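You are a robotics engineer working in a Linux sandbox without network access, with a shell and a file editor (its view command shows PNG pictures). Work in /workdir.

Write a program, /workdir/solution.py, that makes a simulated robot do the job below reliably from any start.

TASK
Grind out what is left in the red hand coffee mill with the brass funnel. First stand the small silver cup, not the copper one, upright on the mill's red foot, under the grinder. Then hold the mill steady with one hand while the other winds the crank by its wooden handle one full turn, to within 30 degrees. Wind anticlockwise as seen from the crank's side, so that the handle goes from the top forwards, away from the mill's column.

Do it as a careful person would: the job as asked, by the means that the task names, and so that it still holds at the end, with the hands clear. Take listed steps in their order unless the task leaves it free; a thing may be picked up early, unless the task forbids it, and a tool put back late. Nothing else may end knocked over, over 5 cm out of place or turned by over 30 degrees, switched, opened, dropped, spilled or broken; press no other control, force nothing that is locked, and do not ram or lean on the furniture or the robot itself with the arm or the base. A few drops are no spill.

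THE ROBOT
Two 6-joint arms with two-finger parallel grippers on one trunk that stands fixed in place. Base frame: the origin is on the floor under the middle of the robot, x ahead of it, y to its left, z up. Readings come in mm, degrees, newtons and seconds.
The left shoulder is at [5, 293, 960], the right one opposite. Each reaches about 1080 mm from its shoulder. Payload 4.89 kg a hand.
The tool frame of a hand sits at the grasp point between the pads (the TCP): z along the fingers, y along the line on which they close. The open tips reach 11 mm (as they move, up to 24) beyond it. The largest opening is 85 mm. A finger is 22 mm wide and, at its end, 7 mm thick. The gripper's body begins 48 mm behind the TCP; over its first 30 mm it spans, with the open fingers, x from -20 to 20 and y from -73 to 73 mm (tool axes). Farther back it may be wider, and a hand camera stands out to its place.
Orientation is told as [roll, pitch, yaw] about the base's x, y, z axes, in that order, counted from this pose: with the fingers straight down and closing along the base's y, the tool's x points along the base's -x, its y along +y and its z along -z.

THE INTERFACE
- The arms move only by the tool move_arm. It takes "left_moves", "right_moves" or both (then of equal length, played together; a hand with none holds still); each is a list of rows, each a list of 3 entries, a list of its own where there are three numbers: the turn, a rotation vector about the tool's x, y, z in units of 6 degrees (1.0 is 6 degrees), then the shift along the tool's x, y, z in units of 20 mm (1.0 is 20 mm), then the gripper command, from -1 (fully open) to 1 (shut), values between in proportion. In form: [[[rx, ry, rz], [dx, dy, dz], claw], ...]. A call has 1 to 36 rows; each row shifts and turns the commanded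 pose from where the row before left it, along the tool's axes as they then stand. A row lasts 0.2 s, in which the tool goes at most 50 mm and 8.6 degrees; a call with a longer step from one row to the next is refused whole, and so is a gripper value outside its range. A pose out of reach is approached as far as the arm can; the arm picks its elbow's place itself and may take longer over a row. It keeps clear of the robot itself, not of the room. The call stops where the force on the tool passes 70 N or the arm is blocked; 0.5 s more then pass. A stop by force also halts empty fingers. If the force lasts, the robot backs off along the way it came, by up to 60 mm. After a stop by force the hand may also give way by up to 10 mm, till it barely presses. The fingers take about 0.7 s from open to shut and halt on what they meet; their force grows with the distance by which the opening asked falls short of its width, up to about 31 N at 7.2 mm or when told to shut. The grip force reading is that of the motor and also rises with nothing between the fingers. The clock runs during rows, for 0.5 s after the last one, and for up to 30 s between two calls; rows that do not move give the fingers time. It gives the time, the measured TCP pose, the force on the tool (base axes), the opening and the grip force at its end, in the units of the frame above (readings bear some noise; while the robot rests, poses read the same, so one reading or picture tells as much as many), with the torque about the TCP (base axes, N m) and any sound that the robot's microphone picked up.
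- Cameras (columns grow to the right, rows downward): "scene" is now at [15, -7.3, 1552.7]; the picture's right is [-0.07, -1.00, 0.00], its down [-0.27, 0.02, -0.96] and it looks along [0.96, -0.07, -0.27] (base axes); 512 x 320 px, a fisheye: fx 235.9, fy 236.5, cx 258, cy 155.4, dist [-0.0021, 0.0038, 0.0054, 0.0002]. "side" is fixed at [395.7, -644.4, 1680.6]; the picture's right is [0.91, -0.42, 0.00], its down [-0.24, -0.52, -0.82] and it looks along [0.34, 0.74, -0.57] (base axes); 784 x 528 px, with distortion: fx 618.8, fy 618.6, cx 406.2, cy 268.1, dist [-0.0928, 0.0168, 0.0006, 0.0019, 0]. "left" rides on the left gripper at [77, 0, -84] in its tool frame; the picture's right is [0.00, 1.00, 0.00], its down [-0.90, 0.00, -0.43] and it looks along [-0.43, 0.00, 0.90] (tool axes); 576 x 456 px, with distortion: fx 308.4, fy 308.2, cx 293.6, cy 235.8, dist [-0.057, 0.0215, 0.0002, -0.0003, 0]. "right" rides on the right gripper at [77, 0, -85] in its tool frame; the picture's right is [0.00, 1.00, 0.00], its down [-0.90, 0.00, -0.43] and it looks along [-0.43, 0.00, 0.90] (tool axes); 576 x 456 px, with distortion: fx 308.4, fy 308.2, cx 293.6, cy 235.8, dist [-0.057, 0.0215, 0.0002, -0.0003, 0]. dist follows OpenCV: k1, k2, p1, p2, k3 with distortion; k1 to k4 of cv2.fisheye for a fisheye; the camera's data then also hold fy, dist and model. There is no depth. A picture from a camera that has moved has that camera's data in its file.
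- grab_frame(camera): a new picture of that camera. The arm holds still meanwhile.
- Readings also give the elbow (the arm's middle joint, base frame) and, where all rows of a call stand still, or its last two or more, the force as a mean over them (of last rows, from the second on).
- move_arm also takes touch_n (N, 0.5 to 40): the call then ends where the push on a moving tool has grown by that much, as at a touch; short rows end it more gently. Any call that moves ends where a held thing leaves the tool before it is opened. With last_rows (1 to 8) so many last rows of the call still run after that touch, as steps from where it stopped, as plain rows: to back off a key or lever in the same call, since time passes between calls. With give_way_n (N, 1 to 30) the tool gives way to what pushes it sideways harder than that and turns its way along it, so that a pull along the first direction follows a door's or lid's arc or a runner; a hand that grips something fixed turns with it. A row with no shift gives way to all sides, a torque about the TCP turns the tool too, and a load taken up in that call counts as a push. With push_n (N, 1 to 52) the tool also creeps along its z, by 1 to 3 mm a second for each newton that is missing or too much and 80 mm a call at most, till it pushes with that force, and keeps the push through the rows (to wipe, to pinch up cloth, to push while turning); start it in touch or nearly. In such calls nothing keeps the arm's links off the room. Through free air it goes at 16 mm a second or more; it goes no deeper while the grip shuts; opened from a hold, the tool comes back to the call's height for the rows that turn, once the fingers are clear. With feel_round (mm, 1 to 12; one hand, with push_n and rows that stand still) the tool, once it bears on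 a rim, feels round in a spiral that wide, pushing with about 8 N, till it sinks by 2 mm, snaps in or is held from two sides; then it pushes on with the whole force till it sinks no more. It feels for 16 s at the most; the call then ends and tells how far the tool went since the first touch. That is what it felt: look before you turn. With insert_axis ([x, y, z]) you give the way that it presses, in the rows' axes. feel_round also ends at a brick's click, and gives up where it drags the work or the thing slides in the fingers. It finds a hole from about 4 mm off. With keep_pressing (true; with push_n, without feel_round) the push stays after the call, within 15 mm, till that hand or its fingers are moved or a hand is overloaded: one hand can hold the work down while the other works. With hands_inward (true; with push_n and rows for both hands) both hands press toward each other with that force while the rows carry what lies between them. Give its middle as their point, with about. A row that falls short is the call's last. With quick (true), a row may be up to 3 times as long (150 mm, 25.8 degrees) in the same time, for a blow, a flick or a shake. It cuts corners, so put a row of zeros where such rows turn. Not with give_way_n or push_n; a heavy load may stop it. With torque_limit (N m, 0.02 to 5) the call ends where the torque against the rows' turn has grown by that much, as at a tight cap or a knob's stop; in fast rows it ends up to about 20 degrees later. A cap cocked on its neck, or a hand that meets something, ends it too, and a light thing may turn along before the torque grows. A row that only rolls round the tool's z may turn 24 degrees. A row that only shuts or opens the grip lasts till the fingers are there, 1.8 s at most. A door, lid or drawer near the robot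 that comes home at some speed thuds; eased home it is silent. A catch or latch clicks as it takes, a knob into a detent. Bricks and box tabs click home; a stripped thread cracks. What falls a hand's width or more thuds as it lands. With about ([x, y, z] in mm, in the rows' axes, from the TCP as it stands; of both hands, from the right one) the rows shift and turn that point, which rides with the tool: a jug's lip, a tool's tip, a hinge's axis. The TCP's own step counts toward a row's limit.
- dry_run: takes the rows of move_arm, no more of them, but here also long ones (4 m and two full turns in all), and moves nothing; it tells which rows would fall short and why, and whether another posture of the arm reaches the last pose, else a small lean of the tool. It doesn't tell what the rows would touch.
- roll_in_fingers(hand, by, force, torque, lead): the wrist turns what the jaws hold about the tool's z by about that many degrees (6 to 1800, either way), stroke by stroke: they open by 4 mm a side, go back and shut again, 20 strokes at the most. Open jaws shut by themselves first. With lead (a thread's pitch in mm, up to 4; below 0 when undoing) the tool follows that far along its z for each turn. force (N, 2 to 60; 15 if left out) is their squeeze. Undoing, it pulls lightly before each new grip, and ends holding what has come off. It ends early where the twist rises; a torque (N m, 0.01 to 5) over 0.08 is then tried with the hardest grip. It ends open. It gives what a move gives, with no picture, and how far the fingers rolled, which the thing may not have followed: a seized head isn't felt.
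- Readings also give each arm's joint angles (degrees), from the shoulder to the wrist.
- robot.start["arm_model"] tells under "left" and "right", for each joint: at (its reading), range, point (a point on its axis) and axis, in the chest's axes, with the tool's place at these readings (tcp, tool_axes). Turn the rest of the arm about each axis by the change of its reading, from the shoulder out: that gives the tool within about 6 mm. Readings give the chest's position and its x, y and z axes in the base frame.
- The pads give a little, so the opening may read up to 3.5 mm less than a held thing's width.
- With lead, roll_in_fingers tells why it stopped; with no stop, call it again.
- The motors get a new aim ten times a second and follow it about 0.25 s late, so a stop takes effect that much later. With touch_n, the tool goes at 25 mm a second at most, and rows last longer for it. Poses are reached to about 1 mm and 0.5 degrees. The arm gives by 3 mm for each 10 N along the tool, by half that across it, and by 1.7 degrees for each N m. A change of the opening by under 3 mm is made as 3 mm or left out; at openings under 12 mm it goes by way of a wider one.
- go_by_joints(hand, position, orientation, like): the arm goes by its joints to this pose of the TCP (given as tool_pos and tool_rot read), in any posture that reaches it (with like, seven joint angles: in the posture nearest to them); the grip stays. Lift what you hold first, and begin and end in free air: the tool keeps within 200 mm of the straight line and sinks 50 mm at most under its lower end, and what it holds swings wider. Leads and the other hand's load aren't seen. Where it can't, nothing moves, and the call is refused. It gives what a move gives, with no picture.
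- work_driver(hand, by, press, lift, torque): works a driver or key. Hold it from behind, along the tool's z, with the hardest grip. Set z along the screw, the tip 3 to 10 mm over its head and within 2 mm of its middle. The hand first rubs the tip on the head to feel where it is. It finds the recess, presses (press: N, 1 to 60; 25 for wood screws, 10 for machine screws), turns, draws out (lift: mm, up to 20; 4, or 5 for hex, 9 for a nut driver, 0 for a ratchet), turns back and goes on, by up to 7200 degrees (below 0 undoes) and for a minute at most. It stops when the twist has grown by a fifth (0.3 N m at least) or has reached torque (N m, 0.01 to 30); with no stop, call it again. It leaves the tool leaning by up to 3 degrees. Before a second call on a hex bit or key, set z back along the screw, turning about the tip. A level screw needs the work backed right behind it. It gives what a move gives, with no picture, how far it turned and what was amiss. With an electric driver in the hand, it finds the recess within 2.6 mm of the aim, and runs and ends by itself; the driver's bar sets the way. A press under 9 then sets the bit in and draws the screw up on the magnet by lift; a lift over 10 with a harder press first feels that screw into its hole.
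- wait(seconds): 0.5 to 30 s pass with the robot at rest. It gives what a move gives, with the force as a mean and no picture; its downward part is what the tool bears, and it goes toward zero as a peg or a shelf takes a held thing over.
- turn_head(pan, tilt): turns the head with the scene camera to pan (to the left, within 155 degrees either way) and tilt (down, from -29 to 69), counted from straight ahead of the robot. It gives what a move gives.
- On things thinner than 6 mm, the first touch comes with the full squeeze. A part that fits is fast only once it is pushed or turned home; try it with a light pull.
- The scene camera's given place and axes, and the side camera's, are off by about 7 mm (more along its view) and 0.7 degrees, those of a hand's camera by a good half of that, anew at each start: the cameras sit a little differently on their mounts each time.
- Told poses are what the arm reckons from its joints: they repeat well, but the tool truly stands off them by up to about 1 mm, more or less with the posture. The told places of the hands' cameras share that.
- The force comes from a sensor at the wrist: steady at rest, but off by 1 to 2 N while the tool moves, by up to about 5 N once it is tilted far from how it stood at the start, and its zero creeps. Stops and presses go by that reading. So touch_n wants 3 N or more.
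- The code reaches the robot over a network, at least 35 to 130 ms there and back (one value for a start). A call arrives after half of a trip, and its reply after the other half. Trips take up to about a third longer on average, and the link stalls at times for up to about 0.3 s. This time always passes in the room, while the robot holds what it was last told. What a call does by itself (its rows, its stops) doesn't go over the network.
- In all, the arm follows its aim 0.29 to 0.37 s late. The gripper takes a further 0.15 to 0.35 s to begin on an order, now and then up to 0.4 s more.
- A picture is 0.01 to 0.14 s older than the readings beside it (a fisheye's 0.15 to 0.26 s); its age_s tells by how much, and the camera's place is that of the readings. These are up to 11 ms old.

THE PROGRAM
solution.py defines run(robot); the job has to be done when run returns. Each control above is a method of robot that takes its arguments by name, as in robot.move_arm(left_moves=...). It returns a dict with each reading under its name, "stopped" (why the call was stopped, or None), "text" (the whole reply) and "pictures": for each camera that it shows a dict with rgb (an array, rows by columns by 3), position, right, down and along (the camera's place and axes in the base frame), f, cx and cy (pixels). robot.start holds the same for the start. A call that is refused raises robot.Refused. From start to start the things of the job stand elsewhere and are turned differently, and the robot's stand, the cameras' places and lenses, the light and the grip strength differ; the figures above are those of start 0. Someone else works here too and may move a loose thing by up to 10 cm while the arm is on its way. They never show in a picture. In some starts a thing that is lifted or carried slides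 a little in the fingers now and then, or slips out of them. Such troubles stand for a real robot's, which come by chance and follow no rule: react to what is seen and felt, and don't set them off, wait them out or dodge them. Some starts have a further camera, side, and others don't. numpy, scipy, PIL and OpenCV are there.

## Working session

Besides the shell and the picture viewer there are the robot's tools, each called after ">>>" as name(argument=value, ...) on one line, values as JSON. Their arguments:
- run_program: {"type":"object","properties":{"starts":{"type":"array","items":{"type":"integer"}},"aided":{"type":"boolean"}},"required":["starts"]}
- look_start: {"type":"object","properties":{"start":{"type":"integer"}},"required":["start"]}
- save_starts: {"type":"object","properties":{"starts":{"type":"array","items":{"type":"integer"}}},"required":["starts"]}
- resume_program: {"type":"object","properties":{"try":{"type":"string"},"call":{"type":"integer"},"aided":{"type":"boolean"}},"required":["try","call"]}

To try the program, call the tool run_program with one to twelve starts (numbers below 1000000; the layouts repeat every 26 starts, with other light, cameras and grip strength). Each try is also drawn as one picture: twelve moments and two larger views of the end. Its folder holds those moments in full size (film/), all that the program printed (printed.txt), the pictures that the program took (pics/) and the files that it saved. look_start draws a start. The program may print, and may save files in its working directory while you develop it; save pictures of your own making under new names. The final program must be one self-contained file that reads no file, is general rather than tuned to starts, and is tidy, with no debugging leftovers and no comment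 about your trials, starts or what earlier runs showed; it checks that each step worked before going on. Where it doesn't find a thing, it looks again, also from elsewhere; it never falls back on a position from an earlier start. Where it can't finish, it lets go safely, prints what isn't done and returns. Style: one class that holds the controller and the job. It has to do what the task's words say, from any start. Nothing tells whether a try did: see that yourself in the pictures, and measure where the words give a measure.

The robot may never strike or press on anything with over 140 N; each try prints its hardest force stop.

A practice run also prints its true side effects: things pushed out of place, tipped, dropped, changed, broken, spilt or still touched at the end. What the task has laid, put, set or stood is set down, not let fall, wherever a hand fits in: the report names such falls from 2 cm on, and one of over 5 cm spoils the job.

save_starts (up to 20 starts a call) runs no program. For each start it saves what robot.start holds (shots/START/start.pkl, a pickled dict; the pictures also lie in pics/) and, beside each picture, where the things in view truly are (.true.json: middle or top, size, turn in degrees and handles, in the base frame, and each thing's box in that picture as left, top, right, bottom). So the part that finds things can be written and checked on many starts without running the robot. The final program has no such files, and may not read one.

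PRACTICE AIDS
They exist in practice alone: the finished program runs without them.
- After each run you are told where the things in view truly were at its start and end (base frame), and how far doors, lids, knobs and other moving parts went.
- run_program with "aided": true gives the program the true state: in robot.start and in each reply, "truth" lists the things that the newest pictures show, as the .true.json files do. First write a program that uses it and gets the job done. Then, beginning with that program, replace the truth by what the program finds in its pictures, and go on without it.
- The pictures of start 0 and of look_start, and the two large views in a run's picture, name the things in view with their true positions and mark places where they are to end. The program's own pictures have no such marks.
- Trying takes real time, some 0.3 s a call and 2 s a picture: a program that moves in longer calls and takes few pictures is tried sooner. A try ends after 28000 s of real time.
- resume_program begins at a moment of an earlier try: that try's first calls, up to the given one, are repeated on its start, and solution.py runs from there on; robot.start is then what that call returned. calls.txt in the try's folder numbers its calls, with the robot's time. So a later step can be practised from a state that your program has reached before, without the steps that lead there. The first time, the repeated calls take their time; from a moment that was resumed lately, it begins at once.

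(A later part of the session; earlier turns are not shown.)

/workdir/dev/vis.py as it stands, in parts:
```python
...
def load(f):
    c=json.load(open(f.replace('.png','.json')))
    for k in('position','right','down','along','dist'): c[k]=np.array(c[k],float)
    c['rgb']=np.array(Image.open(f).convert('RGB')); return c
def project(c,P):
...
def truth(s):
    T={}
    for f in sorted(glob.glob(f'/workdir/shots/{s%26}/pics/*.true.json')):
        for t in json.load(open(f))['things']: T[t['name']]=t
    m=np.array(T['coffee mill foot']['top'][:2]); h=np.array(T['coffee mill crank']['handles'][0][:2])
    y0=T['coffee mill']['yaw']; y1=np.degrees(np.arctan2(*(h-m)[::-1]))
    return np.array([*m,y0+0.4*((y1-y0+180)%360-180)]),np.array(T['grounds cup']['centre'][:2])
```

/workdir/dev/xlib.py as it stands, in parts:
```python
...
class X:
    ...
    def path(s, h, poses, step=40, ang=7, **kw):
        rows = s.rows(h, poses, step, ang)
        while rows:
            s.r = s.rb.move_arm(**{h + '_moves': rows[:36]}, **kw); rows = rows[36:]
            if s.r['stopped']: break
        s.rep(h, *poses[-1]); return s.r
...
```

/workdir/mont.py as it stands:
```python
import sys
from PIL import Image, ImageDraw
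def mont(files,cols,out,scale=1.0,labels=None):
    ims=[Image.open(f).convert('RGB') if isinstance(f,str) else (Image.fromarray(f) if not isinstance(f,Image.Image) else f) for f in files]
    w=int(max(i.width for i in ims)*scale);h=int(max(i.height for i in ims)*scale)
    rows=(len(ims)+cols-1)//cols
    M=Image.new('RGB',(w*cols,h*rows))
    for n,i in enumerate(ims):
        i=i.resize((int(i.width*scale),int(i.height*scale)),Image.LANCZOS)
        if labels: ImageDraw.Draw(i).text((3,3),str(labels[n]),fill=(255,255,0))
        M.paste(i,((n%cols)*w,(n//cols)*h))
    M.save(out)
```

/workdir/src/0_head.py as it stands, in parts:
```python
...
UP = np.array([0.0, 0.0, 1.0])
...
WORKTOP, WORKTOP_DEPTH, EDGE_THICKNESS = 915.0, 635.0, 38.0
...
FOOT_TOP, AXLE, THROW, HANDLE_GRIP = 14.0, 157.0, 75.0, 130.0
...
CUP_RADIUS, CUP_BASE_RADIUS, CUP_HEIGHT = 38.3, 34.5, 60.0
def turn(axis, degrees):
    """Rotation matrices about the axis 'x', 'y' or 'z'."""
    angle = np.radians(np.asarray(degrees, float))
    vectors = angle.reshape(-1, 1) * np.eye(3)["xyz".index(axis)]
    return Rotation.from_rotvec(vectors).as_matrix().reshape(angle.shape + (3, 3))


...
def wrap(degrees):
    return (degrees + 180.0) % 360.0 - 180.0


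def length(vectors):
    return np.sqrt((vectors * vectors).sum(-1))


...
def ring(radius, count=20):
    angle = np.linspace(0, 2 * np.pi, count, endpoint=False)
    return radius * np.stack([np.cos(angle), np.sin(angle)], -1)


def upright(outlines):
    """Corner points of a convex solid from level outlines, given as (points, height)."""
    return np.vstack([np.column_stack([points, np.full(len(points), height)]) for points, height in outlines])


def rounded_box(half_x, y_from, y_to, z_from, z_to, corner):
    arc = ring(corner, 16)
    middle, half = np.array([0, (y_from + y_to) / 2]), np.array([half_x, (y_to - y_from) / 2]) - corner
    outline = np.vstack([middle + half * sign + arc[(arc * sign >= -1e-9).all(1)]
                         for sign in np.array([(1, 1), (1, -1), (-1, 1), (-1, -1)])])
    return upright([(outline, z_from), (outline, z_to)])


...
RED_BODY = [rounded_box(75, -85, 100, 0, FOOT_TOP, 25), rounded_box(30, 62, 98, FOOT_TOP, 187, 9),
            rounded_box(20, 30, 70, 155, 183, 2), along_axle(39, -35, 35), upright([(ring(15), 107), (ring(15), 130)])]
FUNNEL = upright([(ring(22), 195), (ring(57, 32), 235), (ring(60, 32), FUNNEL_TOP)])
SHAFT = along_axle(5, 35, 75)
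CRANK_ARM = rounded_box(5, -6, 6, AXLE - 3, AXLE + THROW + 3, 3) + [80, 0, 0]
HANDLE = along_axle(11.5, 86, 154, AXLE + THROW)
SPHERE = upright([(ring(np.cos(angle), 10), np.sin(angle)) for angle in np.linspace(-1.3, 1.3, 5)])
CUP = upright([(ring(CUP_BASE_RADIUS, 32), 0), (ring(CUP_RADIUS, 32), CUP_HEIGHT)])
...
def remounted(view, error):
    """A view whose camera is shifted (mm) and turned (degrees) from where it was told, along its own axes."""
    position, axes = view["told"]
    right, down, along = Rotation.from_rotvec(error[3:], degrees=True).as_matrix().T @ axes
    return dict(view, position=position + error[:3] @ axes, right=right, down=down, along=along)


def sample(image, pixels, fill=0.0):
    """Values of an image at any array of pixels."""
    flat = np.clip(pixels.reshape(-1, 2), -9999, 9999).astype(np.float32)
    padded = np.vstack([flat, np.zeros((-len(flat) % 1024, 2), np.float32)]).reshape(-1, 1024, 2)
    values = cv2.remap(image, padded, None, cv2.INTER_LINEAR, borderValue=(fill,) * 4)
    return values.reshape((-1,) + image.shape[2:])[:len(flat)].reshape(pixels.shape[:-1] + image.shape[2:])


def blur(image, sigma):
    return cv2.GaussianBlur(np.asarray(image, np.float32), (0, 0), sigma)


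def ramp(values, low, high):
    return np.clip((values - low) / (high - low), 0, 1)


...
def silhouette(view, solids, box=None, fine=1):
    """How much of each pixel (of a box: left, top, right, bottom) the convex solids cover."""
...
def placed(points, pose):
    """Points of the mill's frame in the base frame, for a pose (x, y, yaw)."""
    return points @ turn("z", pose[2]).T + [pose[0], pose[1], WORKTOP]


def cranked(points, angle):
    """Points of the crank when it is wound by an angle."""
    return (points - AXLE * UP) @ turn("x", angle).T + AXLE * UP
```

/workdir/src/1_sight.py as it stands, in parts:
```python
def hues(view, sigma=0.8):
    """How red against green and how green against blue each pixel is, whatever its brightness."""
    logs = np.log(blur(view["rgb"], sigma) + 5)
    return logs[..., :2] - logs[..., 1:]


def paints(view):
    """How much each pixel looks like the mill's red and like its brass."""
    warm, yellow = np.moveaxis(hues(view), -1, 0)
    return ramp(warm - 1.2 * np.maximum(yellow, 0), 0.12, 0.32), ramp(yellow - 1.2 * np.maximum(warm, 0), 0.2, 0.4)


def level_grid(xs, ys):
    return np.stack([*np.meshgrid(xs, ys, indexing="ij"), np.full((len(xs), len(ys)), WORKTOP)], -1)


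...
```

View /workdir/v/a.png

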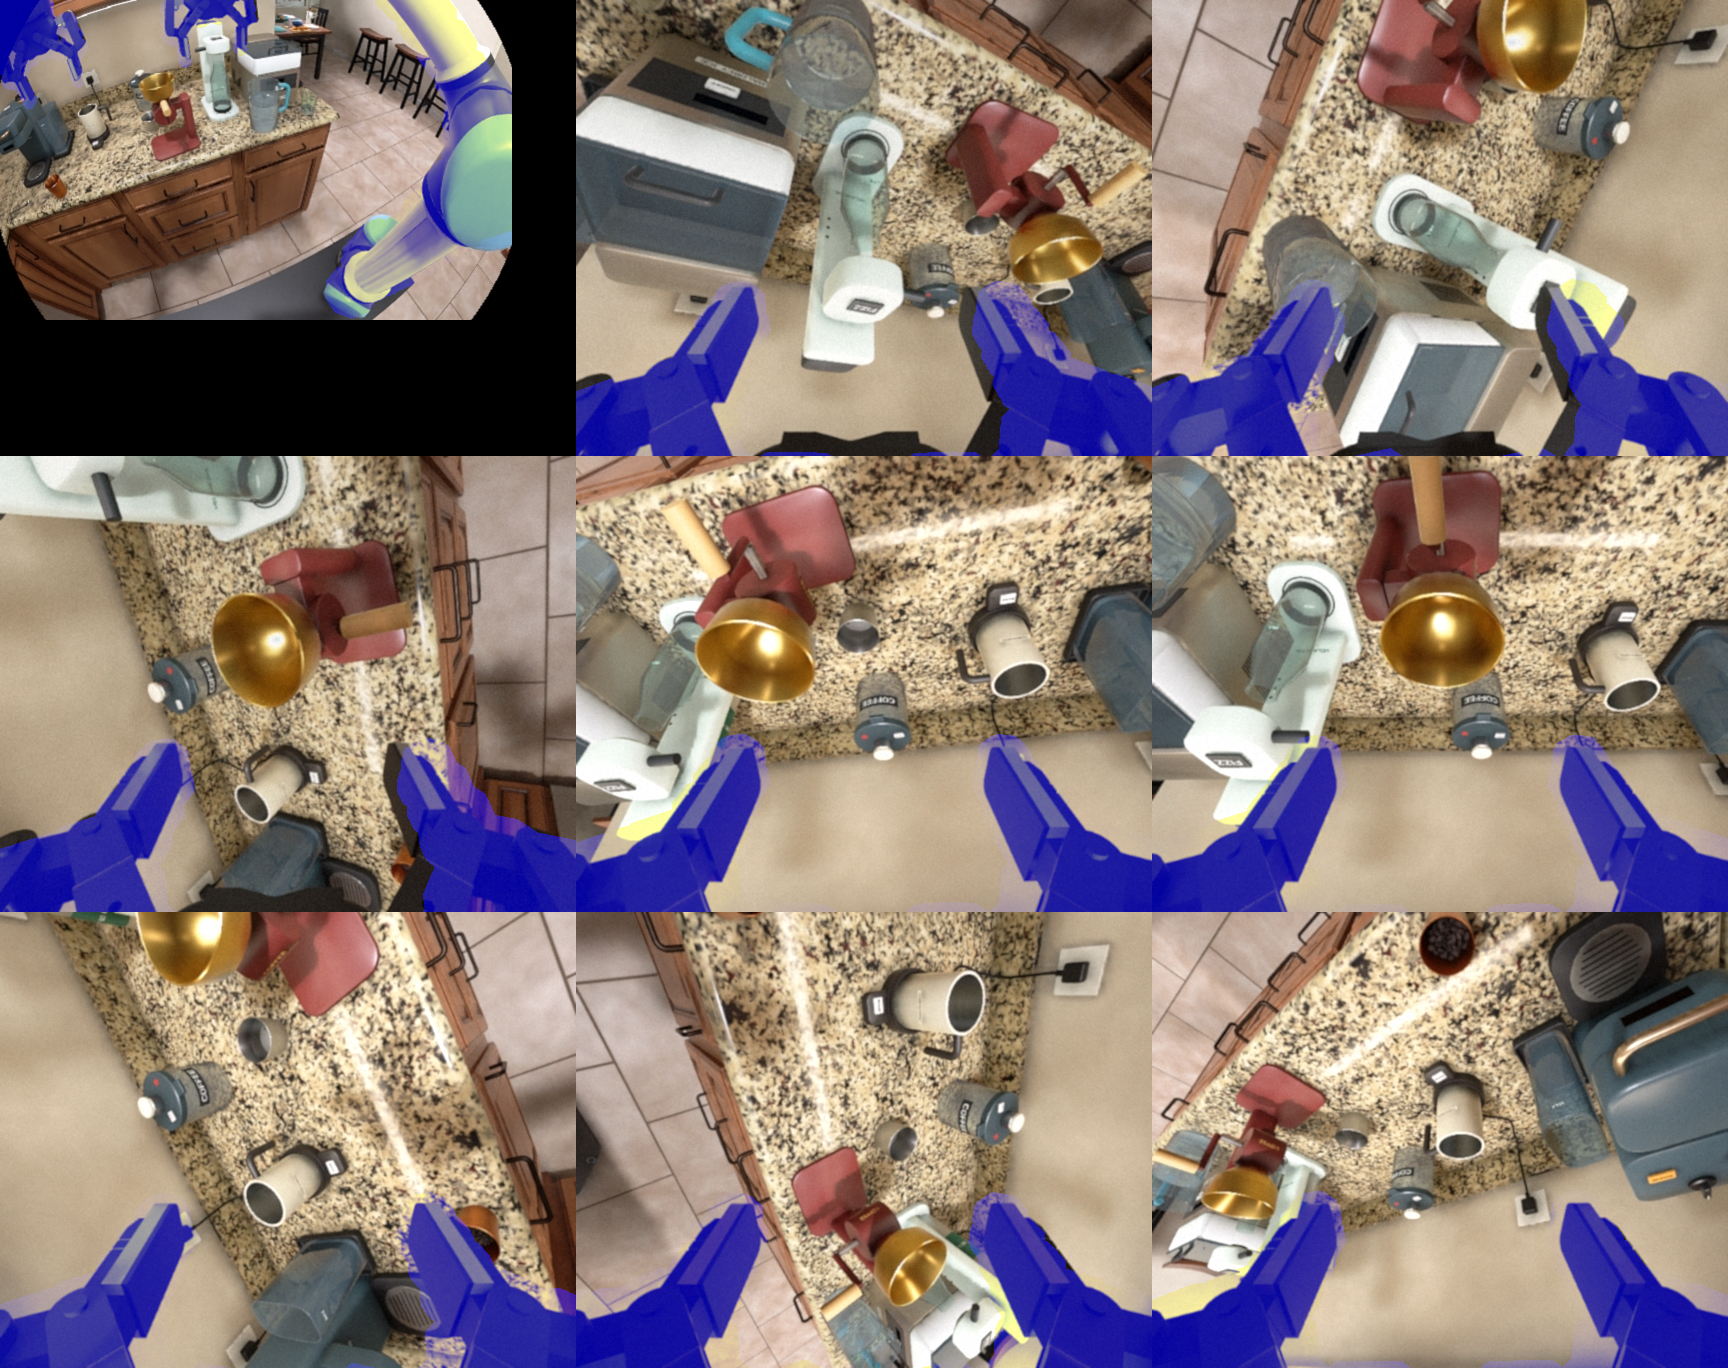

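```bash
cd /workdir; cat >> src/1_sight.py <<'E'


def speckles(view, plane):
    """The fine pattern that a picture shows at the points of a plane, and where it shows them."""
    pixels = project(view, plane)
    grey = np.sqrt(sample(view["rgb"], pixels).mean(-1))
    return blur(grey, 0.8) - blur(grey, 5), sample(view["seen"], pixels) > 0.99


def peak(values):
    """Where a grid of values is highest, to a fraction of a cell; None if that is on its border."""
    i, j = np.unravel_index(values.argmax(), values.shape)
    if not (0 < i < values.shape[0] - 1 and 0 < j < values.shape[1] - 1):
        return None
    lines = values[i - 1:i + 2, j], values[i, j - 1:j + 2]
    return np.array([i, j]) + [(a - c) / (2 * (a - 2 * b + c) - 1e-9) for a, b, c in lines]


def mounting_errors(views, plane, reach, half=13):
    """Each camera's error on its mount, from how the worktop's pattern differs in place between pictures."""
    patterns = [speckles(view, plane) for view in views]
    whole = [ndimage.minimum_filter(seen, 2 * half + 1) for _, seen in patterns]
    cell = np.array([plane[1, 0] - plane[0, 0], plane[0, 1] - plane[0, 0]])
    border = half + reach
    pairs, points = [], []
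    for i, j in itertools.product(*(range(border, size - border, 2 * half) for size in plane.shape[:2])):
        for a, b in itertools.combinations([n for n, seen in enumerate(whole) if seen[i, j]], 2):
            match = cv2.matchTemplate(patterns[b][0][i - border:i + border + 1, j - border:j + border + 1],
                                      patterns[a][0][i - half:i + half + 1, j - half:j + half + 1], cv2.TM_CCOEFF_NORMED)
            found = peak(match) if match.max() > 0.7 else None
            if found is not None:
                pairs.append((a, b))
                points.append((plane[i, j], plane[i, j] + (found - reach) @ cell))
    if len(pairs) < 40:
        return None
    pairs, cameras = np.array(pairs), sorted({view["camera"] for view in views})

    def frames(some):
        return (np.array([view["position"] for view in some])[pairs],
                np.array([[view["right"], view["down"], view["along"]] for view in some])[pairs])

    lenses, axes = frames(views)
    rays = np.einsum("npij,npj->npi", axes, np.array(points) - lenses)

    def misfits(errors):
        lenses, axes = frames([remounted(v, errors.reshape(-1, 6)[cameras.index(v["camera"])]) for v in views])
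        sights = np.einsum("npij,npi->npj", axes, rays)
        hits = lenses + sights * ((WORKTOP - lenses[..., 2]) / sights[..., 2])[..., None]
        gaps = (hits[:, 0] - hits[:, 1])[:, :2]
        gaps = gaps / (1 + (length(gaps) / 2)[:, None] ** 2) ** 0.3
        return np.concatenate([gaps.ravel() / 3, errors / np.tile(np.repeat([4, 0.45], 3), len(cameras))])

    errors = optimize.least_squares(misfits, np.zeros(6 * len(cameras)), diff_step=None, x_scale="jac").x
    return dict(zip(cameras, errors.reshape(-1, 6)))
E
cat > dev/lib.py <<'E'
import sys,time,pickle,glob; sys.path.insert(0,'/workdir/dev'); sys.path.insert(0,'/workdir')
from vis import load, truth
from mont import mont
for _f in sorted(glob.glob('/workdir/src/*.py')): exec(compile(open(_f).read(),_f,'exec'))
np.set_printoptions(suppress=True,linewidth=200)
def survey(s):
    d=pickle.load(open(f'/workdir/data/s{s}.pkl','rb'))
    for v in d['views']: v['seen']=v['seen'].astype(np.float32)/255
    return d
def plane_of(d,step=2.,deep=(0,640)):
    D,A=np.meshgrid(np.arange(*deep,step),np.arange(-650,850,step),indexing='ij')
    return d['corner']+np.stack([D,A,0*D],-1)@d['axes'].T
def g8(x,lo=0,hi=1): return (np.dstack([ramp(np.asarray(x,float),lo,hi)]*3)*255).astype(np.uint8)
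E
cat > dev/t3.py <<'E'
exec(open('dev/lib.py').read())
out={}
for s in range(26):
    d=survey(s); P=plane_of(d); t=time.time()
    V=d['views']
    e1=mounting_errors(V,P,16); V=[remounted(v,e1[v['camera']]) for v in V]
    e2=mounting_errors(V,P,5); out[s]=e2
    print(s,*[f"{k[0]} {e2[k].round(1)} d{np.abs(e2[k]-e1[k])[:3].max():.1f}" for k in e2],round(time.time()-t,1))
pickle.dump(out,open('data/mounts.pkl','wb'))
E
python dev/t3.py
```

```text
0 l [-0.9  1.3 -6.5  0.   0.1  0. ] d0.2 r [-1.4  3.1 -3.1 -0.1  0.2  0.2] d0.4 s [ 0.9 -2.  -7.8 -0.5 -0.1  0.2] d0.7 2.3
1 l [-0.8 -0.8  5.9 -0.4  0.  -0.1] d0.4 r [ 4.2  0.6 -7.2  0.   0.4 -0. ] d0.4 s [-2.   1.8  4.1 -0.5  0.1 -0.3] d1.6 2.3
2 l [-1.3  1.8 -1.9  0.2 -0.2 -0.2] d0.3 r [-0.8  0.6 -8.5 -0.2 -0.   0. ] d0.5 s [-6.2 -1.7 -2.2 -0.1 -0.  -0. ] d1.5 2.3
3 l [ 0.2  6.8 -7.9  0.1  0.1  0.2] d0.4 r [ 1.1  0.7 -7.9 -0.3 -0.5  0.2] d0.3 s [ 1.4  2.   1.  -0.5  0.4 -0.6] d12.3 2.5
4 r [ 0.6  3.4 -8.9 -0.4  0.1  0.1] d0.4 s [-2.   3.  10.  -0.6  0.2 -0.1] d6.1 1.7
5 r [-5.8  1.2 -1.4  0.3 -0.  -0.2] d0.1 s [ 5.4 -3.2  0.1 -0.1  0.1  0.1] d2.0 1.6
6 l [ 0.5  2.8  7.7 -0.1 -0.2 -0.1] d0.1 r [-4.9  5.1 -2.2  0.2  0.9  0.1] d0.3 s [-1.2 -5.8  9.4 -0.2  0.2  0.4] d1.2 2.6
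7 l [ 2.   1.9 -5.1 -0.2 -0.6 -0.3] d0.2 r [-0.2 -1.5 -8.2 -0.   0.1  0.4] d0.3 s [ 3.8 -6.6  7.6 -0.5 -0.2 -0.5] d0.7 2.6
8 l [ 0.6  0.3  2.5 -0.2 -0.4  0.1] d0.3 r [ 3.   3.3 -5.9  0.4 -0.1 -0.3] d0.2 s [ 1.  -1.2 -7.5 -0.3  0.2 -0.1] d0.3 2.5
9 r [-4.2  1.  -2.  -0.2  0.   0.3] d0.5 s [ 1.5  0.4  0.1 -0.2  0.3  0.5] d4.6 1.9
10 l [-4.4  0.1  6.9 -0.5 -0.7 -0.6] d0.5 r [-1.  -0.2 -1.4 -0.3  0.5  0. ] d0.3 s [-0.5 -4.   5.6 -0.   0.4  0.2] d1.8 2.0
11 l [-1.6  0.1 -9.4 -0.1 -0.3  0.5] d0.3 r [ 0.2 -2.8  0.7 -0.   0.6 -0.2] d0.3 s [ 8.2  0.1 13.3  0.6  0.1 -0.1] d1.5 2.6
12 l [ 6.6  1.9 -4.9  0.3  0.   0.7] d0.5 r [3.6 2.8 1.7 0.3 0.  0.6] d0.3 s [ 0.4 -0.7  7.7  0.4 -0.2  0.2] d1.3 2.6
13 l [ 1.4  1.4  2.9 -0.4  0.   0.1] d0.2 r [ 0.4 -3.4  1.4 -0.1  0.3  0.2] d0.2 s [ 0.2  0.6  5.8 -0.6  0.5 -0.3] d1.8 2.3
14 l [-4.6 -0.4  6.   0.  -0.4  0.2] d0.2 r [-4.3 -2.4 11.4  0.1 -0.2  0.1] d0.2 s [  3.  -12.3   1.4   0.1   0.7   0.6] d6.0 2.9
15 l [ 1.1 -1.4 -2.  -0.1  0.6 -0.5] d0.3 r [-0.7  2.4 -0.4 -0.4  0.   0.1] d0.7 s [ 2.9 -3.6  1.7 -0.2 -0.6 -0.3] d2.1 1.9
16 l [ 5.8  2.9 -2.6  0.1  0.5 -0.3] d0.2 r [ 2.2 -2.1 -4.   0.2  0.3 -0.1] d0.1 s [ 9.1 -4.2  3.  -0.2  0.7  0.1] d0.9 2.7
17 l [-1.8 -4.  11.2 -0.1 -0.1 -0.1] d0.2 r [ 1.1  0.5 -1.3 -0.  -0.2  0.2] d0.4 s [-0.2  0.6  0.5 -0.1 -0.1  0.1] d1.1 2.5
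18 l [ 5.9  2.1 12.3 -0.   0.6 -0.1] d0.2 r [-1.4  3.9 -2.1  0.3  0.4  0. ] d0.3 s [-0.1 -1.7 -1.7 -0.4 -0.  -0.4] d1.9 2.7
19 l [-1.1  2.9  4.6 -0.3  0.2  0.2] d0.1 r [-2.   2.4  5.6  0.3 -0.1  0. ] d0.1 s [-5.9 -8.5 -9.7 -0.3  0.2  0. ] d1.5 2.7
20 l [-4.2 -1.1 -0.4 -0.3  0.2 -0.3] d0.2 r [ 2.5  1.9 -0.8  0.   0.2  0.1] d0.4 s [-0.1 -1.5 -7.2 -0.2  0.  -0.2] d2.5 2.4
21 l [ 3.1  1.5  1.1  0.1  0.  -0.1] d0.1 r [ 2.8  3.6 -9.4  0.2  0.   0.4] d0.2 s [-2.6  3.8 -2.6 -0.1  0.1  0.4] d0.3 2.3
22 l [-3.1  1.1 -4.7 -0.   0.4  0.2] d0.2 r [-0.8 -0.3  2.6  0.2 -0.3  0.8] d0.1 s [-5.3 -3.2 -2.7 -0.3 -0.1 -0.3] d1.4 2.3
23 l [ 1.4  0.4  6.1 -0.1 -0.1  0.5] d0.1 r [ 1.5  2.7  5.2 -0.1 -0.  -0. ] d0.2 s [-3.9 -4.4  2.5 -0.  -0.5  0.5] d0.8 2.2
24 l [ 5.7 -7.2 -0.9  0.3  0.1  0.3] d0.2 r [ 1.4  1.6  4.9  0.   0.4 -0.5] d0.2 s [-1.1 -0.5  9.7 -0.5  0.1  0. ] d1.9 2.4
25 l [-1.1 -2.9  2.3  0.2  0.3 -0. ] d0.1 r [ 3.4  0.2 -0.9 -0.   0.1 -0. ] d0.1 s [ 0.7 -4.7 -4.1 -0.1  0.2  0.1] d1.1 2.4
```

```bash
cd /workdir; cat >> src/1_sight.py <<'E'


def outline(view, solids, covers=()):
    """Points on the visible outline of some convex solids, and its outward direction there in the picture."""
    points, normals = [], []
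    for solid in solids:
        pixels = np.clip(project(view, solid), -2000, 2000)
        hull = cv2.convexHull(pixels.astype(np.float32), returnPoints=False)[:, 0]
        hull = np.append(hull, hull[0])
        sides = np.diff(pixels[hull], axis=0)
        passed = np.concatenate([[0], np.cumsum(length(sides) + 1e-9)])
        marks = np.arange(0, passed[-1], 3.0)
        points.append(np.stack([np.interp(marks, passed, column) for column in solid[hull].T], -1))
        side = sides[np.searchsorted(passed, marks, "right") - 1]
        normals.append(side[:, ::-1] * [1, -1] / (length(side)[:, None] + 1e-9))
    points, normals = np.vstack(points), np.vstack(normals)
    pixels = project(view, points)
    clear = cv2.erode(view["seen"] * (1 - silhouette(view, covers)), np.ones((7, 7)), borderValue=0)
    keep = (sample(clear, pixels) > 0.9) & (sample(silhouette(view, solids), pixels + 2.5 * normals) < 0.1)
    return points[keep], normals[keep]


def profiles(image, pixels, normals, reach):
    """An image's values on short lines across an outline, and the offsets at which they lie."""
    offsets = np.arange(-reach, reach + 0.1, 0.5)
    return sample(image, pixels[:, None] + offsets[:, None] * normals[:, None]), offsets


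def search_mill(views, near, reach):
    """The pose within reach of a place at which most of the mill falls on its colours in all pictures."""
    offsets = np.arange(-reach, reach + 1, 12.0)
    poses = np.stack(np.meshgrid(near[0] + offsets, near[1] + offsets, np.arange(0, 360.0, 10)), -1).reshape(-1, 3)
    points = MILL_MARKS @ np.swapaxes(turn("z", poses[:, 2]), -1, -2) + (poses * [1, 1, 0] + WORKTOP * UP)[:, None]
    score = 0
    for view in views:
        red, brass = paints(view)
        pixels = project(view, points)
        funnel = MILL_MARKS[:, 2] > 200
        for paint, marks in ((brass, funnel), (np.maximum(red, brass), ~funnel)):
            paint = blur(paint * view["seen"] + 0.6 * (1 - view["seen"]), 2)
            score = score + sample(paint, pixels[:, marks], 0.6).sum(-1)
    return poses[score.argmax()]


def fit_mill(views, pose, crank, cup=None):
    """The mill's pose with its outlines drawn onto the edges of its colours, and the share of them that fit."""
    colours = [paints(view) for view in views]
    pose = np.array(pose, float)
    for reach in (10, 6, 4, 3):
        funnel = placed(FUNNEL, pose)
        covers = [placed(cranked(part, crank), pose) for part in (HANDLE, CRANK_ARM, SHAFT)]
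        covers += [] if cup is None else [CUP + cup]
        slopes, gaps, found = [], [], []
        for view, (red, brass) in zip(views, colours):
            for kind, paint, solids, hiding in ((0, red, [placed(part, pose) for part in RED_BODY], [funnel, *covers]),
                                                (1, brass, [funnel], covers)):
                points, normals = outline(view, solids, hiding)
                if len(points) == 0:
                    continue
                pixels = project(view, points)
                values, offsets = profiles(paint, pixels, normals, reach + 1.5)
                fall = values[:, :-6] - values[:, 6:]
                weights = np.maximum(fall - 0.8 * fall.max(1, keepdims=True), 0) + 1e-9
                gaps.append(weights @ offsets[3:-3] / weights.sum(1))
                found.append(fall.max(1) > 0.4)
                swing = np.radians(1) * np.cross(UP, points - [pose[0], pose[1], 0])
                moves = [((project(view, points + shift) - pixels) * normals).sum(1) for shift in (*np.eye(3)[:2], swing)]
                slopes.append(np.column_stack([*moves, np.tile(np.eye(2)[kind], (len(points), 1))]))
        if sum(map(np.sum, found)) < 30:
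            return pose, 0.0
        slopes, gaps, found = map(np.concatenate, (slopes, gaps, found))
        change = np.zeros(5)
        for _ in range(8):
            weighted = slopes.T * found / (1 + ((gaps - slopes @ change) / (reach / 4)) ** 2)
            change = np.linalg.solve(weighted @ slopes + np.diag([0.02, 0.02, 0.1, 5, 5]), weighted @ gaps)
        pose += change[:3]
    return pose, np.mean(found & (abs(gaps - slopes @ change) < 1.5))
E
python - <<'E'
s=open('/workdir/src/0_head.py').read()
s=s.replace("SPHERE = upright(","""MILL_MARKS = np.vstack([upright([(ring(48, 8), 245), (ring(52, 8), 270)]),
                        rounded_box(66, -76, 91, FOOT_TOP, FOOT_TOP, 20)[:20:2],
                        [(x, 88, z) for x in (-20, 20) for z in (50, 90, 130, 175)]])
SPHERE = upright(""")
open('/workdir/src/0_head.py','w').write(s)
E
cat >> dev/lib.py <<'E'
def calibrated(s):
    d=survey(s); e=pickle.load(open('/workdir/data/mounts.pkl','rb'))[s]
    d['views']=[remounted(v,e[v['camera']]) for v in d['views']]; return d
E
cat > dev/t4.py <<'E'
exec(open('dev/lib.py').read())
E=[]
for s in range(26):
    d=calibrated(s); V=d['views'][1:]; T=truth(s)[0]; t=time.time()
    p0=search_mill(V,d['m'],60); t1=time.time()
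    p,q=fit_mill(V,p0,0); t2=time.time()
    e=lambda p: np.array([*(p-T)[:2],wrap(p[2]-T[2])]).round(1)
    single=[fit_mill([v],p+[3,-3,2],0) for v in V]
    E.append(e(p))
    print(s,e(p0),e(p),round(q,2),round(t1-t,1),round(t2-t1,1),'single',[ (round(float(length((a-p)[:2])),1),round(float(b),1)) for a,b in single][:8:2])
print(np.mean(E,0),np.std(E,0))
E
python dev/t4.py
```

```text
0 [-4.  0.  1.] [ 0.3 -1.6 -0.2] 0.81 0.1 0.1 single [(1.6, 0.9), (1.0, 0.6), (1.3, 0.8), (1.9, 0.9)]
1 [-1.   5.   5.9] [ 1.1 -0.5 -0.2] 0.77 0.1 0.1 single [(1.7, 0.9), (1.0, 0.8), (0.3, 0.8), (3.2, 0.9)]
2 [ 0. -3.  3.] [-0.1 -0.8 -0.3] 0.73 0.1 0.1 single [(3.1, 0.8), (1.6, 0.6), (1.4, 0.7), (2.3, 0.8)]
3 [ 0.  -4.  -1.8] [ 0.3 -0.6 -0.4] 0.74 0.1 0.1 single [(1.2, 0.8), (0.4, 0.8), (1.6, 0.8), (2.8, 0.8)]
4 [ 0.  -4.  -5.9] [ 0.6 -2.  -0.2] 0.83 0.1 0.1 single [(2.4, 0.9), (0.6, 0.8), (0.8, 0.8), (1.1, 0.8)]
5 [ 0.  1. -1.] [0.8 0.4 0.3] 0.78 0.1 0.1 single [(0.5, 0.8), (1.2, 0.7), (0.2, 0.7), (2.1, 0.9)]
6 [ 1.  -1.  -3.3] [ 1.6 -0.5  0.3] 0.84 0.1 0.1 single [(1.2, 0.9), (1.3, 0.9), (1.2, 0.8), (1.5, 0.9)]
7 [ 2.   3.  -4.2] [ 0.5 -0.2 -0.3] 0.85 0.1 0.1 single [(2.2, 0.8), (1.7, 0.7), (0.8, 0.8), (1.1, 0.9)]
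8 [2.  5.  0.9] [1.  0.2 0.4] 0.81 0.1 0.1 single [(1.6, 0.8), (1.1, 0.7), (1.3, 0.9), (2.1, 0.8)]
9 [ 2. -3. -7.] [ 0.3 -1.4 -0.8] 0.83 0.1 0.1 single [(1.5, 0.8), (1.0, 0.8), (1.2, 0.8), (1.6, 0.9)]
10 [ 4.   7.  -0.9] [ 1.1 -0.2  0.3] 0.84 0.1 0.1 single [(0.8, 0.7), (0.2, 0.8), (0.5, 0.8), (2.5, 0.9)]
11 [2.  6.  5.9] [ 0.7 -0.7  0.5] 0.73 0.1 0.1 single [(1.5, 0.8), (0.6, 0.8), (1.0, 0.8), (2.4, 0.8)]
12 [1.  3.  0.2] [ 0.8  0.8 -0.8] 0.78 0.1 0.1 single [(2.2, 0.8), (2.0, 0.8), (0.4, 0.8), (2.8, 0.8)]
13 [ 6.  -4.   2.9] [ 1.8 -1.1  0.3] 0.81 0.1 0.1 single [(1.0, 0.9), (0.5, 0.7), (2.2, 0.8), (2.1, 0.9)]
14 [-4. -3.  2.] [ 0.1  0.7 -0.8] 0.85 0.1 0.1 single [(3.0, 0.9), (1.0, 0.8), (2.1, 0.9), (2.1, 0.9)]
15 [ 0.   3.  -2.1] [ 1.2 -0.   0.3] 0.82 0.1 0.1 single [(1.9, 0.9), (0.2, 0.8), (0.1, 0.8), (1.1, 0.9)]
16 [ 2.  -5.  -0.9] [ 0.5 -1.2 -0.1] 0.69 0.1 0.1 single [(2.5, 0.9), (0.3, 0.7), (3.7, 0.7), (2.7, 0.8)]
17 [-1.   7.   7.1] [ 1.3 -1.4  0. ] 0.72 0.1 0.1 single [(0.7, 0.8), (1.1, 0.7), (0.8, 0.7), (2.4, 0.8)]
18 [ 1.  -2.  -4.2] [-0.1 -0.   0.2] 0.73 0.1 0.1 single [(1.3, 0.7), (0.2, 0.7), (1.1, 0.7), (2.6, 0.8)]
19 [2.  3.  0.8] [ 1.5 -1.6 -0.3] 0.89 0.1 0.1 single [(1.9, 0.9), (0.7, 0.9), (1.2, 0.9), (0.9, 0.8)]
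20 [-4.   5.  -1.1] [ 2.6 -0.6  0.1] 0.87 0.1 0.1 single [(2.4, 0.8), (0.5, 0.8), (0.9, 0.8), (1.5, 0.9)]
21 [-3.   4.   4.1] [ 0.3 -1.2 -0.1] 0.74 0.1 0.1 single [(1.8, 0.8), (0.9, 0.8), (0.3, 0.7), (2.4, 0.8)]
22 [-2.  4.  1.] [-0.1 -0.  -0.6] 0.83 0.1 0.1 single [(1.1, 0.9), (1.1, 0.8), (0.2, 0.7), (2.6, 0.8)]
23 [0.  8.  4.1] [ 1.8  0.5 -0.9] 0.77 0.1 0.1 single [(0.8, 0.8), (0.5, 0.7), (2.0, 0.7), (1.4, 0.8)]
24 [-6.   3.  -0.1] [ 0.7 -0.5  0.2] 0.77 0.1 0.1 single [(0.8, 0.9), (1.0, 0.8), (2.3, 0.7), (2.3, 0.8)]
25 [-2.  -4.   1.9] [ 0.3 -0.6 -0.3] 0.8 0.1 0.1 single [(0.7, 0.8), (1.0, 0.8), (1.1, 0.7), (1.7, 0.9)]
[ 0.80384615 -0.54230769 -0.13076923] [0.66244348 0.73650582 0.40455981]
```

```bash
cd /workdir; cat > dev/t5.py <<'E'
exec(open('dev/lib.py').read())
ims=[]
def crop(v,P,half,sc,pts=None):
    c=project(v,P); M=np.array([[sc,0,-(c[0]-half)*sc],[0,sc,-(c[1]-half)*sc]])
    im=cv2.warpAffine(v['rgb'],M,(2*half*sc,)*2,flags=cv2.INTER_CUBIC)
    if pts is not None:
        for p in project(v,pts)*sc+M[:,2]: cv2.circle(im,tuple(int(round(x)) for x in p),1,(0,255,255),-1)
    return im
for s,k in ((12,1),(12,4),(20,5),(20,8)):
    d=calibrated(s); v=d['views'][k]; p=truth(s)[0]
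    pts=np.vstack([outline(v,[placed(x,p) for x in RED_BODY],[placed(FUNNEL,p)])[0],outline(v,[placed(FUNNEL,p)])[0],outline(v,[placed(x,p) for x in (HANDLE,CRANK_ARM)])[0]])
    ims.append(crop(v,placed(np.array([30,0,170.]),p),112,2,pts))
mont(ims,4,'v/b.png'); ims=[]
for s in (0,3,9,14,17,22):
    d=calibrated(s); c=np.array([*truth(s)[1],915.])
    for v in d['views'][1:9]: ims.append(crop(v,c+30*UP,37,3))
    ims+=[ims[-1]*0]*(-len(ims)%8)
mont(ims,8,'v/a.png')
from PIL import Image
a,b=Image.open('v/a.png'),Image.open('v/b.png'); M=Image.new('RGB',(1792,a.height+b.height)); M.paste(b,(0,0)); M.paste(a,(0,b.height)); M.save('v/a.png')
E
python dev/t5.py
```

```text
(no output)
```

View /workdir/v/a.png

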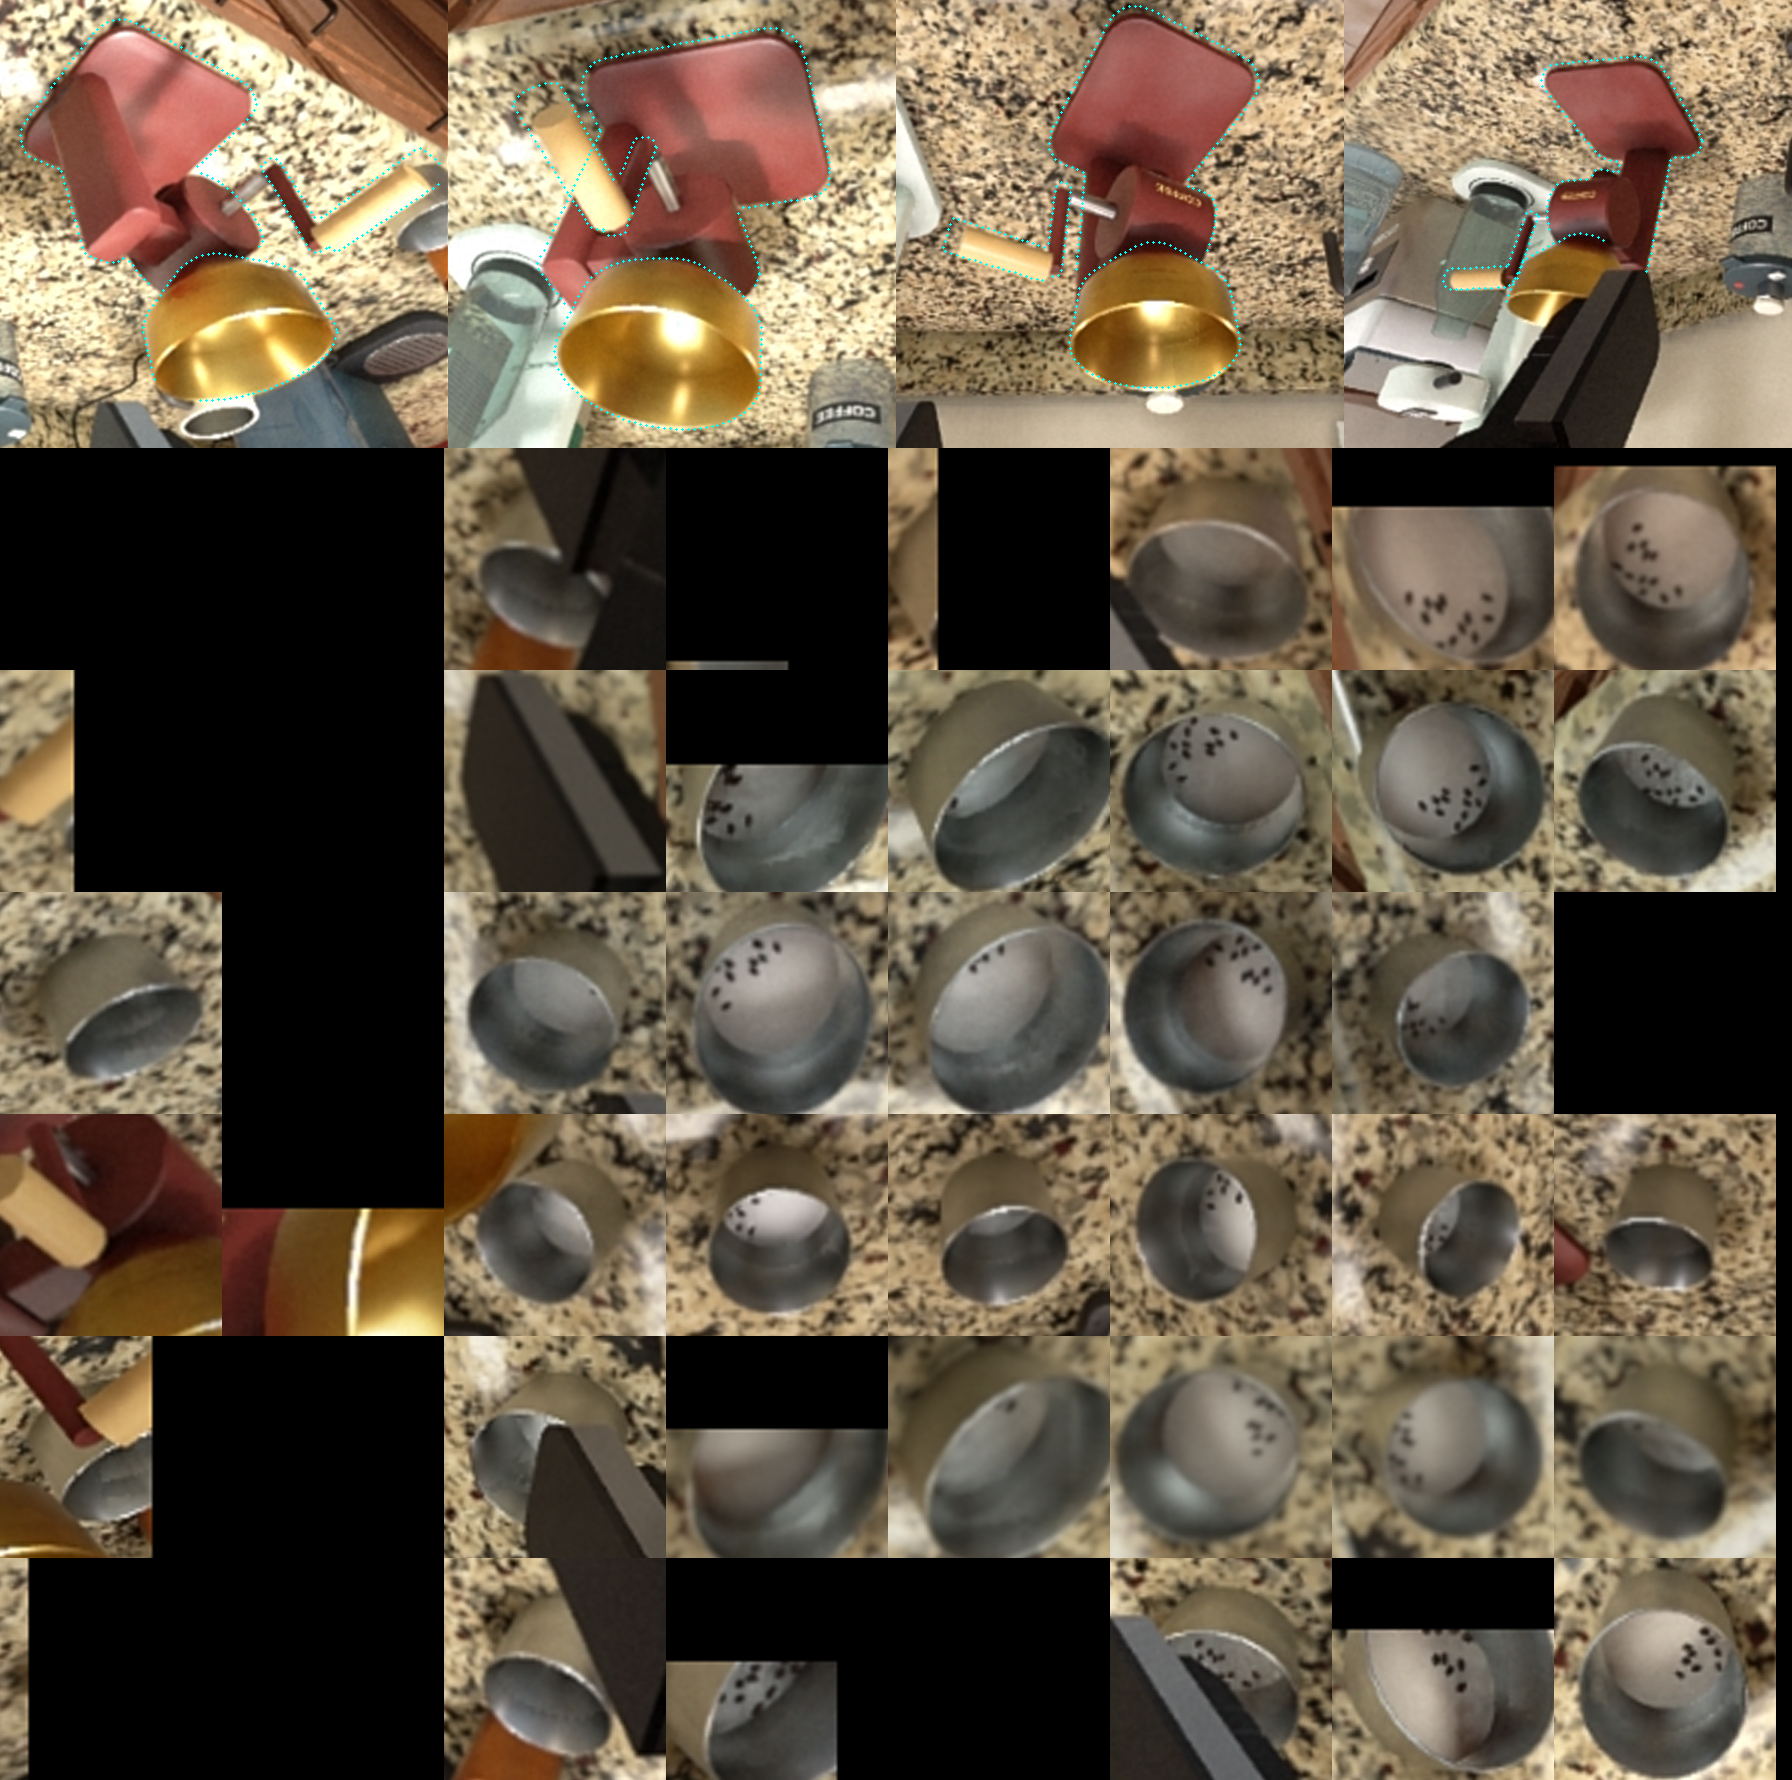

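```bash
cd /workdir; cat >> src/1_sight.py <<'E'


def find_rim(views, plane, stone):
    """Where the silver cup's rim lies in a plane of 2 mm cells, and how clearly: a ring of edges round a grey inside."""
    u, v = np.meshgrid(*[np.arange(-44, 45, 2.0)] * 2, indexing="ij")
    radius, angle = np.hypot(u, v), np.arctan2(v, u)
    hoop = np.exp(-((radius - CUP_RADIUS + 0.5) / 2) ** 2)
    hoop, disc = hoop / hoop.sum(), (radius < 33) / (radius < 33).sum()
    edges = greys = sights = 0
    for view in views:
        pixels = project(view, plane)
        seen = sample(view["seen"], pixels)
        down, across = np.gradient(blur(np.sqrt(sample(view["rgb"].astype(np.float32), pixels)), 0.7), axis=(0, 1))
        strength = seen / ((down ** 2 + across ** 2).sum(-1) + 0.06)
        edge = (cv2.filter2D((down ** 2 - across ** 2).sum(-1) * strength, -1, hoop * np.cos(2 * angle))
                + cv2.filter2D((2 * down * across).sum(-1) * strength, -1, hoop * np.sin(2 * angle)))
        warm, yellow = np.moveaxis(sample(hues(view), pixels) - stone[view["camera"]], -1, 0)
        grey = ramp(-yellow, 0, 0.1) * ramp(-warm, -0.2, -0.1) * seen
        sight = cv2.filter2D(seen, -1, hoop)
        edges, sights = edges + edge, sights + sight
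        greys = greys + cv2.filter2D(grey, -1, disc) * np.maximum(edge, 0)
    score = np.minimum(edges, 1.5 * greys) / (sights + 0.5)
    found = peak(score)
    if found is None:
        return None, 0.0
    return plane[0, 0] + found @ [plane[1, 0] - plane[0, 0], plane[0, 1] - plane[0, 0]], score.max()
E
cat >> dev/lib.py <<'E'
def stones(d):
    return {c:np.median(np.vstack([sample(hues(v),project(v,plane_of(d,20,(30,400)))) [sample(v['seen'],project(v,plane_of(d,20,(30,400))))>.9] for v in d['views'] if v['camera']==c]),0) for c in {v['camera'] for v in d['views']}}
E
cat > dev/t6.py <<'E'
exec(open('dev/lib.py').read())
E=[]
for s in range(26):
    d=calibrated(s); V=d['views'][1:]; T,C=truth(s); t=time.time()
    st=stones(d); P=plane_of(d,2,(-60,600))+60*UP
    c,q=find_rim(V,P,st); t1=time.time()
    # runner-up: hide the true cup
    W=[dict(v,seen=v['seen']*(1-silhouette(v,[CUP*[1.2,1.2,1]+[*C,915]]))) for v in V]
    c2,q2=find_rim(W,P,st)
    loc=level_grid(C[0]+np.arange(-160,160,2.),C[1]+np.arange(-160,160,2.))+60*UP
    sg=[find_rim([v],loc,st) for v in V[4:]]
    E.append(c[:2]-C)
    print(s,(c[:2]-C).round(1),round(q,2),'2nd',round(q2,2),round(t1-t,1),st['right'].round(2),[(a is not None and round(float(length(a[:2]-C))),round(float(b),2)) for a,b in sg])
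print(np.mean(E,0),np.std(E,0))
E
python dev/t6.py
```

```text
0 [ 0.1 -1.4] 0.54 2nd 0.32 0.8 [0.12 0.24] [(False, 0.0), (4, 0.43), (3, 0.27), (1, 0.51)]
1 [ 1.8 -1.4] 0.39 2nd 0.37 0.7 [0.11 0.18] [(67, 0.15), (2, 0.45), (3, 0.52), (4, 0.41)]
2 [-0.9 -1.2] 0.6 2nd 0.33 0.7 [0.08 0.19] [(3, 0.49), (2, 0.5), (1, 0.51), (1, 0.49)]
3 [ 0.2 -1. ] 0.62 2nd 0.35 0.7 [0.1  0.23] [(2, 0.49), (2, 0.4), (0, 0.51), (0, 0.53)]
4 [-0.9  1.1] 0.58 2nd 0.39 0.6 [0.12 0.17] [(2, 0.45), (3, 0.42), (3, 0.5)]
5 [-4.2  2.5] 0.54 2nd 0.43 0.6 [0.02 0.11] [(6, 0.43), (6, 0.46), (6, 0.49)]
6 [ 0.9 -1.8] 0.6 2nd 0.38 0.7 [0.19 0.23] [(3, 0.41), (1, 0.47), (2, 0.48), (3, 0.5)]
7 [-0.2 -0.5] 0.63 2nd 0.28 0.7 [0.11 0.2 ] [(1, 0.48), (2, 0.52), (1, 0.54), (2, 0.54)]
8 [0.3 0. ] 0.61 2nd 0.29 0.7 [0.09 0.2 ] [(2, 0.46), (3, 0.38), (0, 0.53), (1, 0.54)]
9 [-1.2 -0.2] 0.59 2nd 0.43 0.6 [0.08 0.18] [(3, 0.45), (1, 0.44), (3, 0.5)]
10 [-0.   0.9] 0.59 2nd 0.37 0.6 [0.06 0.23] [(1, 0.45), (2, 0.46), (3, 0.53)]
11 [-2.6 -2.4] 0.54 2nd 0.25 0.7 [0.09 0.19] [(2, 0.46), (4, 0.51), (4, 0.46), (2, 0.39)]
12 [ 1. -0.] 0.62 2nd 0.37 0.7 [0.08 0.19] [(2, 0.5), (1, 0.43), (2, 0.47), (3, 0.53)]
13 [ 1.1 -2.5] 0.64 2nd 0.3 0.7 [0.08 0.2 ] [(4, 0.53), (3, 0.51), (0, 0.49), (1, 0.52)]
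14 [-1.3 -0.2] 0.48 2nd 0.25 0.7 [0.14 0.24] [(1, 0.45), (2, 0.49), (0, 0.47), (2, 0.36)]
15 [-0.4 -1.2] 0.69 2nd 0.37 0.6 [0.08 0.16] [(3, 0.51), (2, 0.51), (2, 0.55)]
16 [-2.6 -0.5] 0.63 2nd 0.34 0.7 [0.18 0.27] [(5, 0.47), (4, 0.5), (4, 0.51), (3, 0.52)]
17 [ 1.1 -1.4] 0.58 2nd 0.35 0.7 [0.12 0.25] [(4, 0.52), (2, 0.42), (1, 0.46), (2, 0.52)]
18 [-1.9 -0.2] 0.58 2nd 0.35 0.7 [0.1  0.28] [(3, 0.47), (3, 0.5), (3, 0.53), (0, 0.47)]
19 [-0.7 -1.4] 0.6 2nd 0.35 0.7 [0.06 0.11] [(3, 0.49), (1, 0.52), (2, 0.43), (3, 0.44)]
20 [ 0.5 -0.2] 0.57 2nd 0.33 0.7 [0.12 0.18] [(1, 0.51), (2, 0.45), (2, 0.49), (3, 0.5)]
21 [ 0.1 -1.2] 0.55 2nd 0.37 0.7 [0.08 0.18] [(2, 0.48), (3, 0.44), (1, 0.51), (1, 0.47)]
22 [-0.2  0.1] 0.55 2nd 0.37 0.7 [0.11 0.2 ] [(209, 0.06), (False, 0.0), (3, 0.38), (1, 0.52)]
23 [0.2 0.5] 0.6 2nd 0.29 0.6 [0.12 0.24] [(3, 0.19), (2, 0.39), (2, 0.49), (2, 0.51)]
24 [-1.8  0. ] 0.59 2nd 0.3 0.7 [0.12 0.24] [(4, 0.43), (2, 0.43), (3, 0.49), (1, 0.46)]
25 [-1.5 -0.9] 0.55 2nd 0.33 0.6 [0.06 0.15] [(3, 0.42), (3, 0.48), (2, 0.51), (1, 0.47)]
[-0.50345518 -0.56062558] [1.35111404 1.08295185]
```

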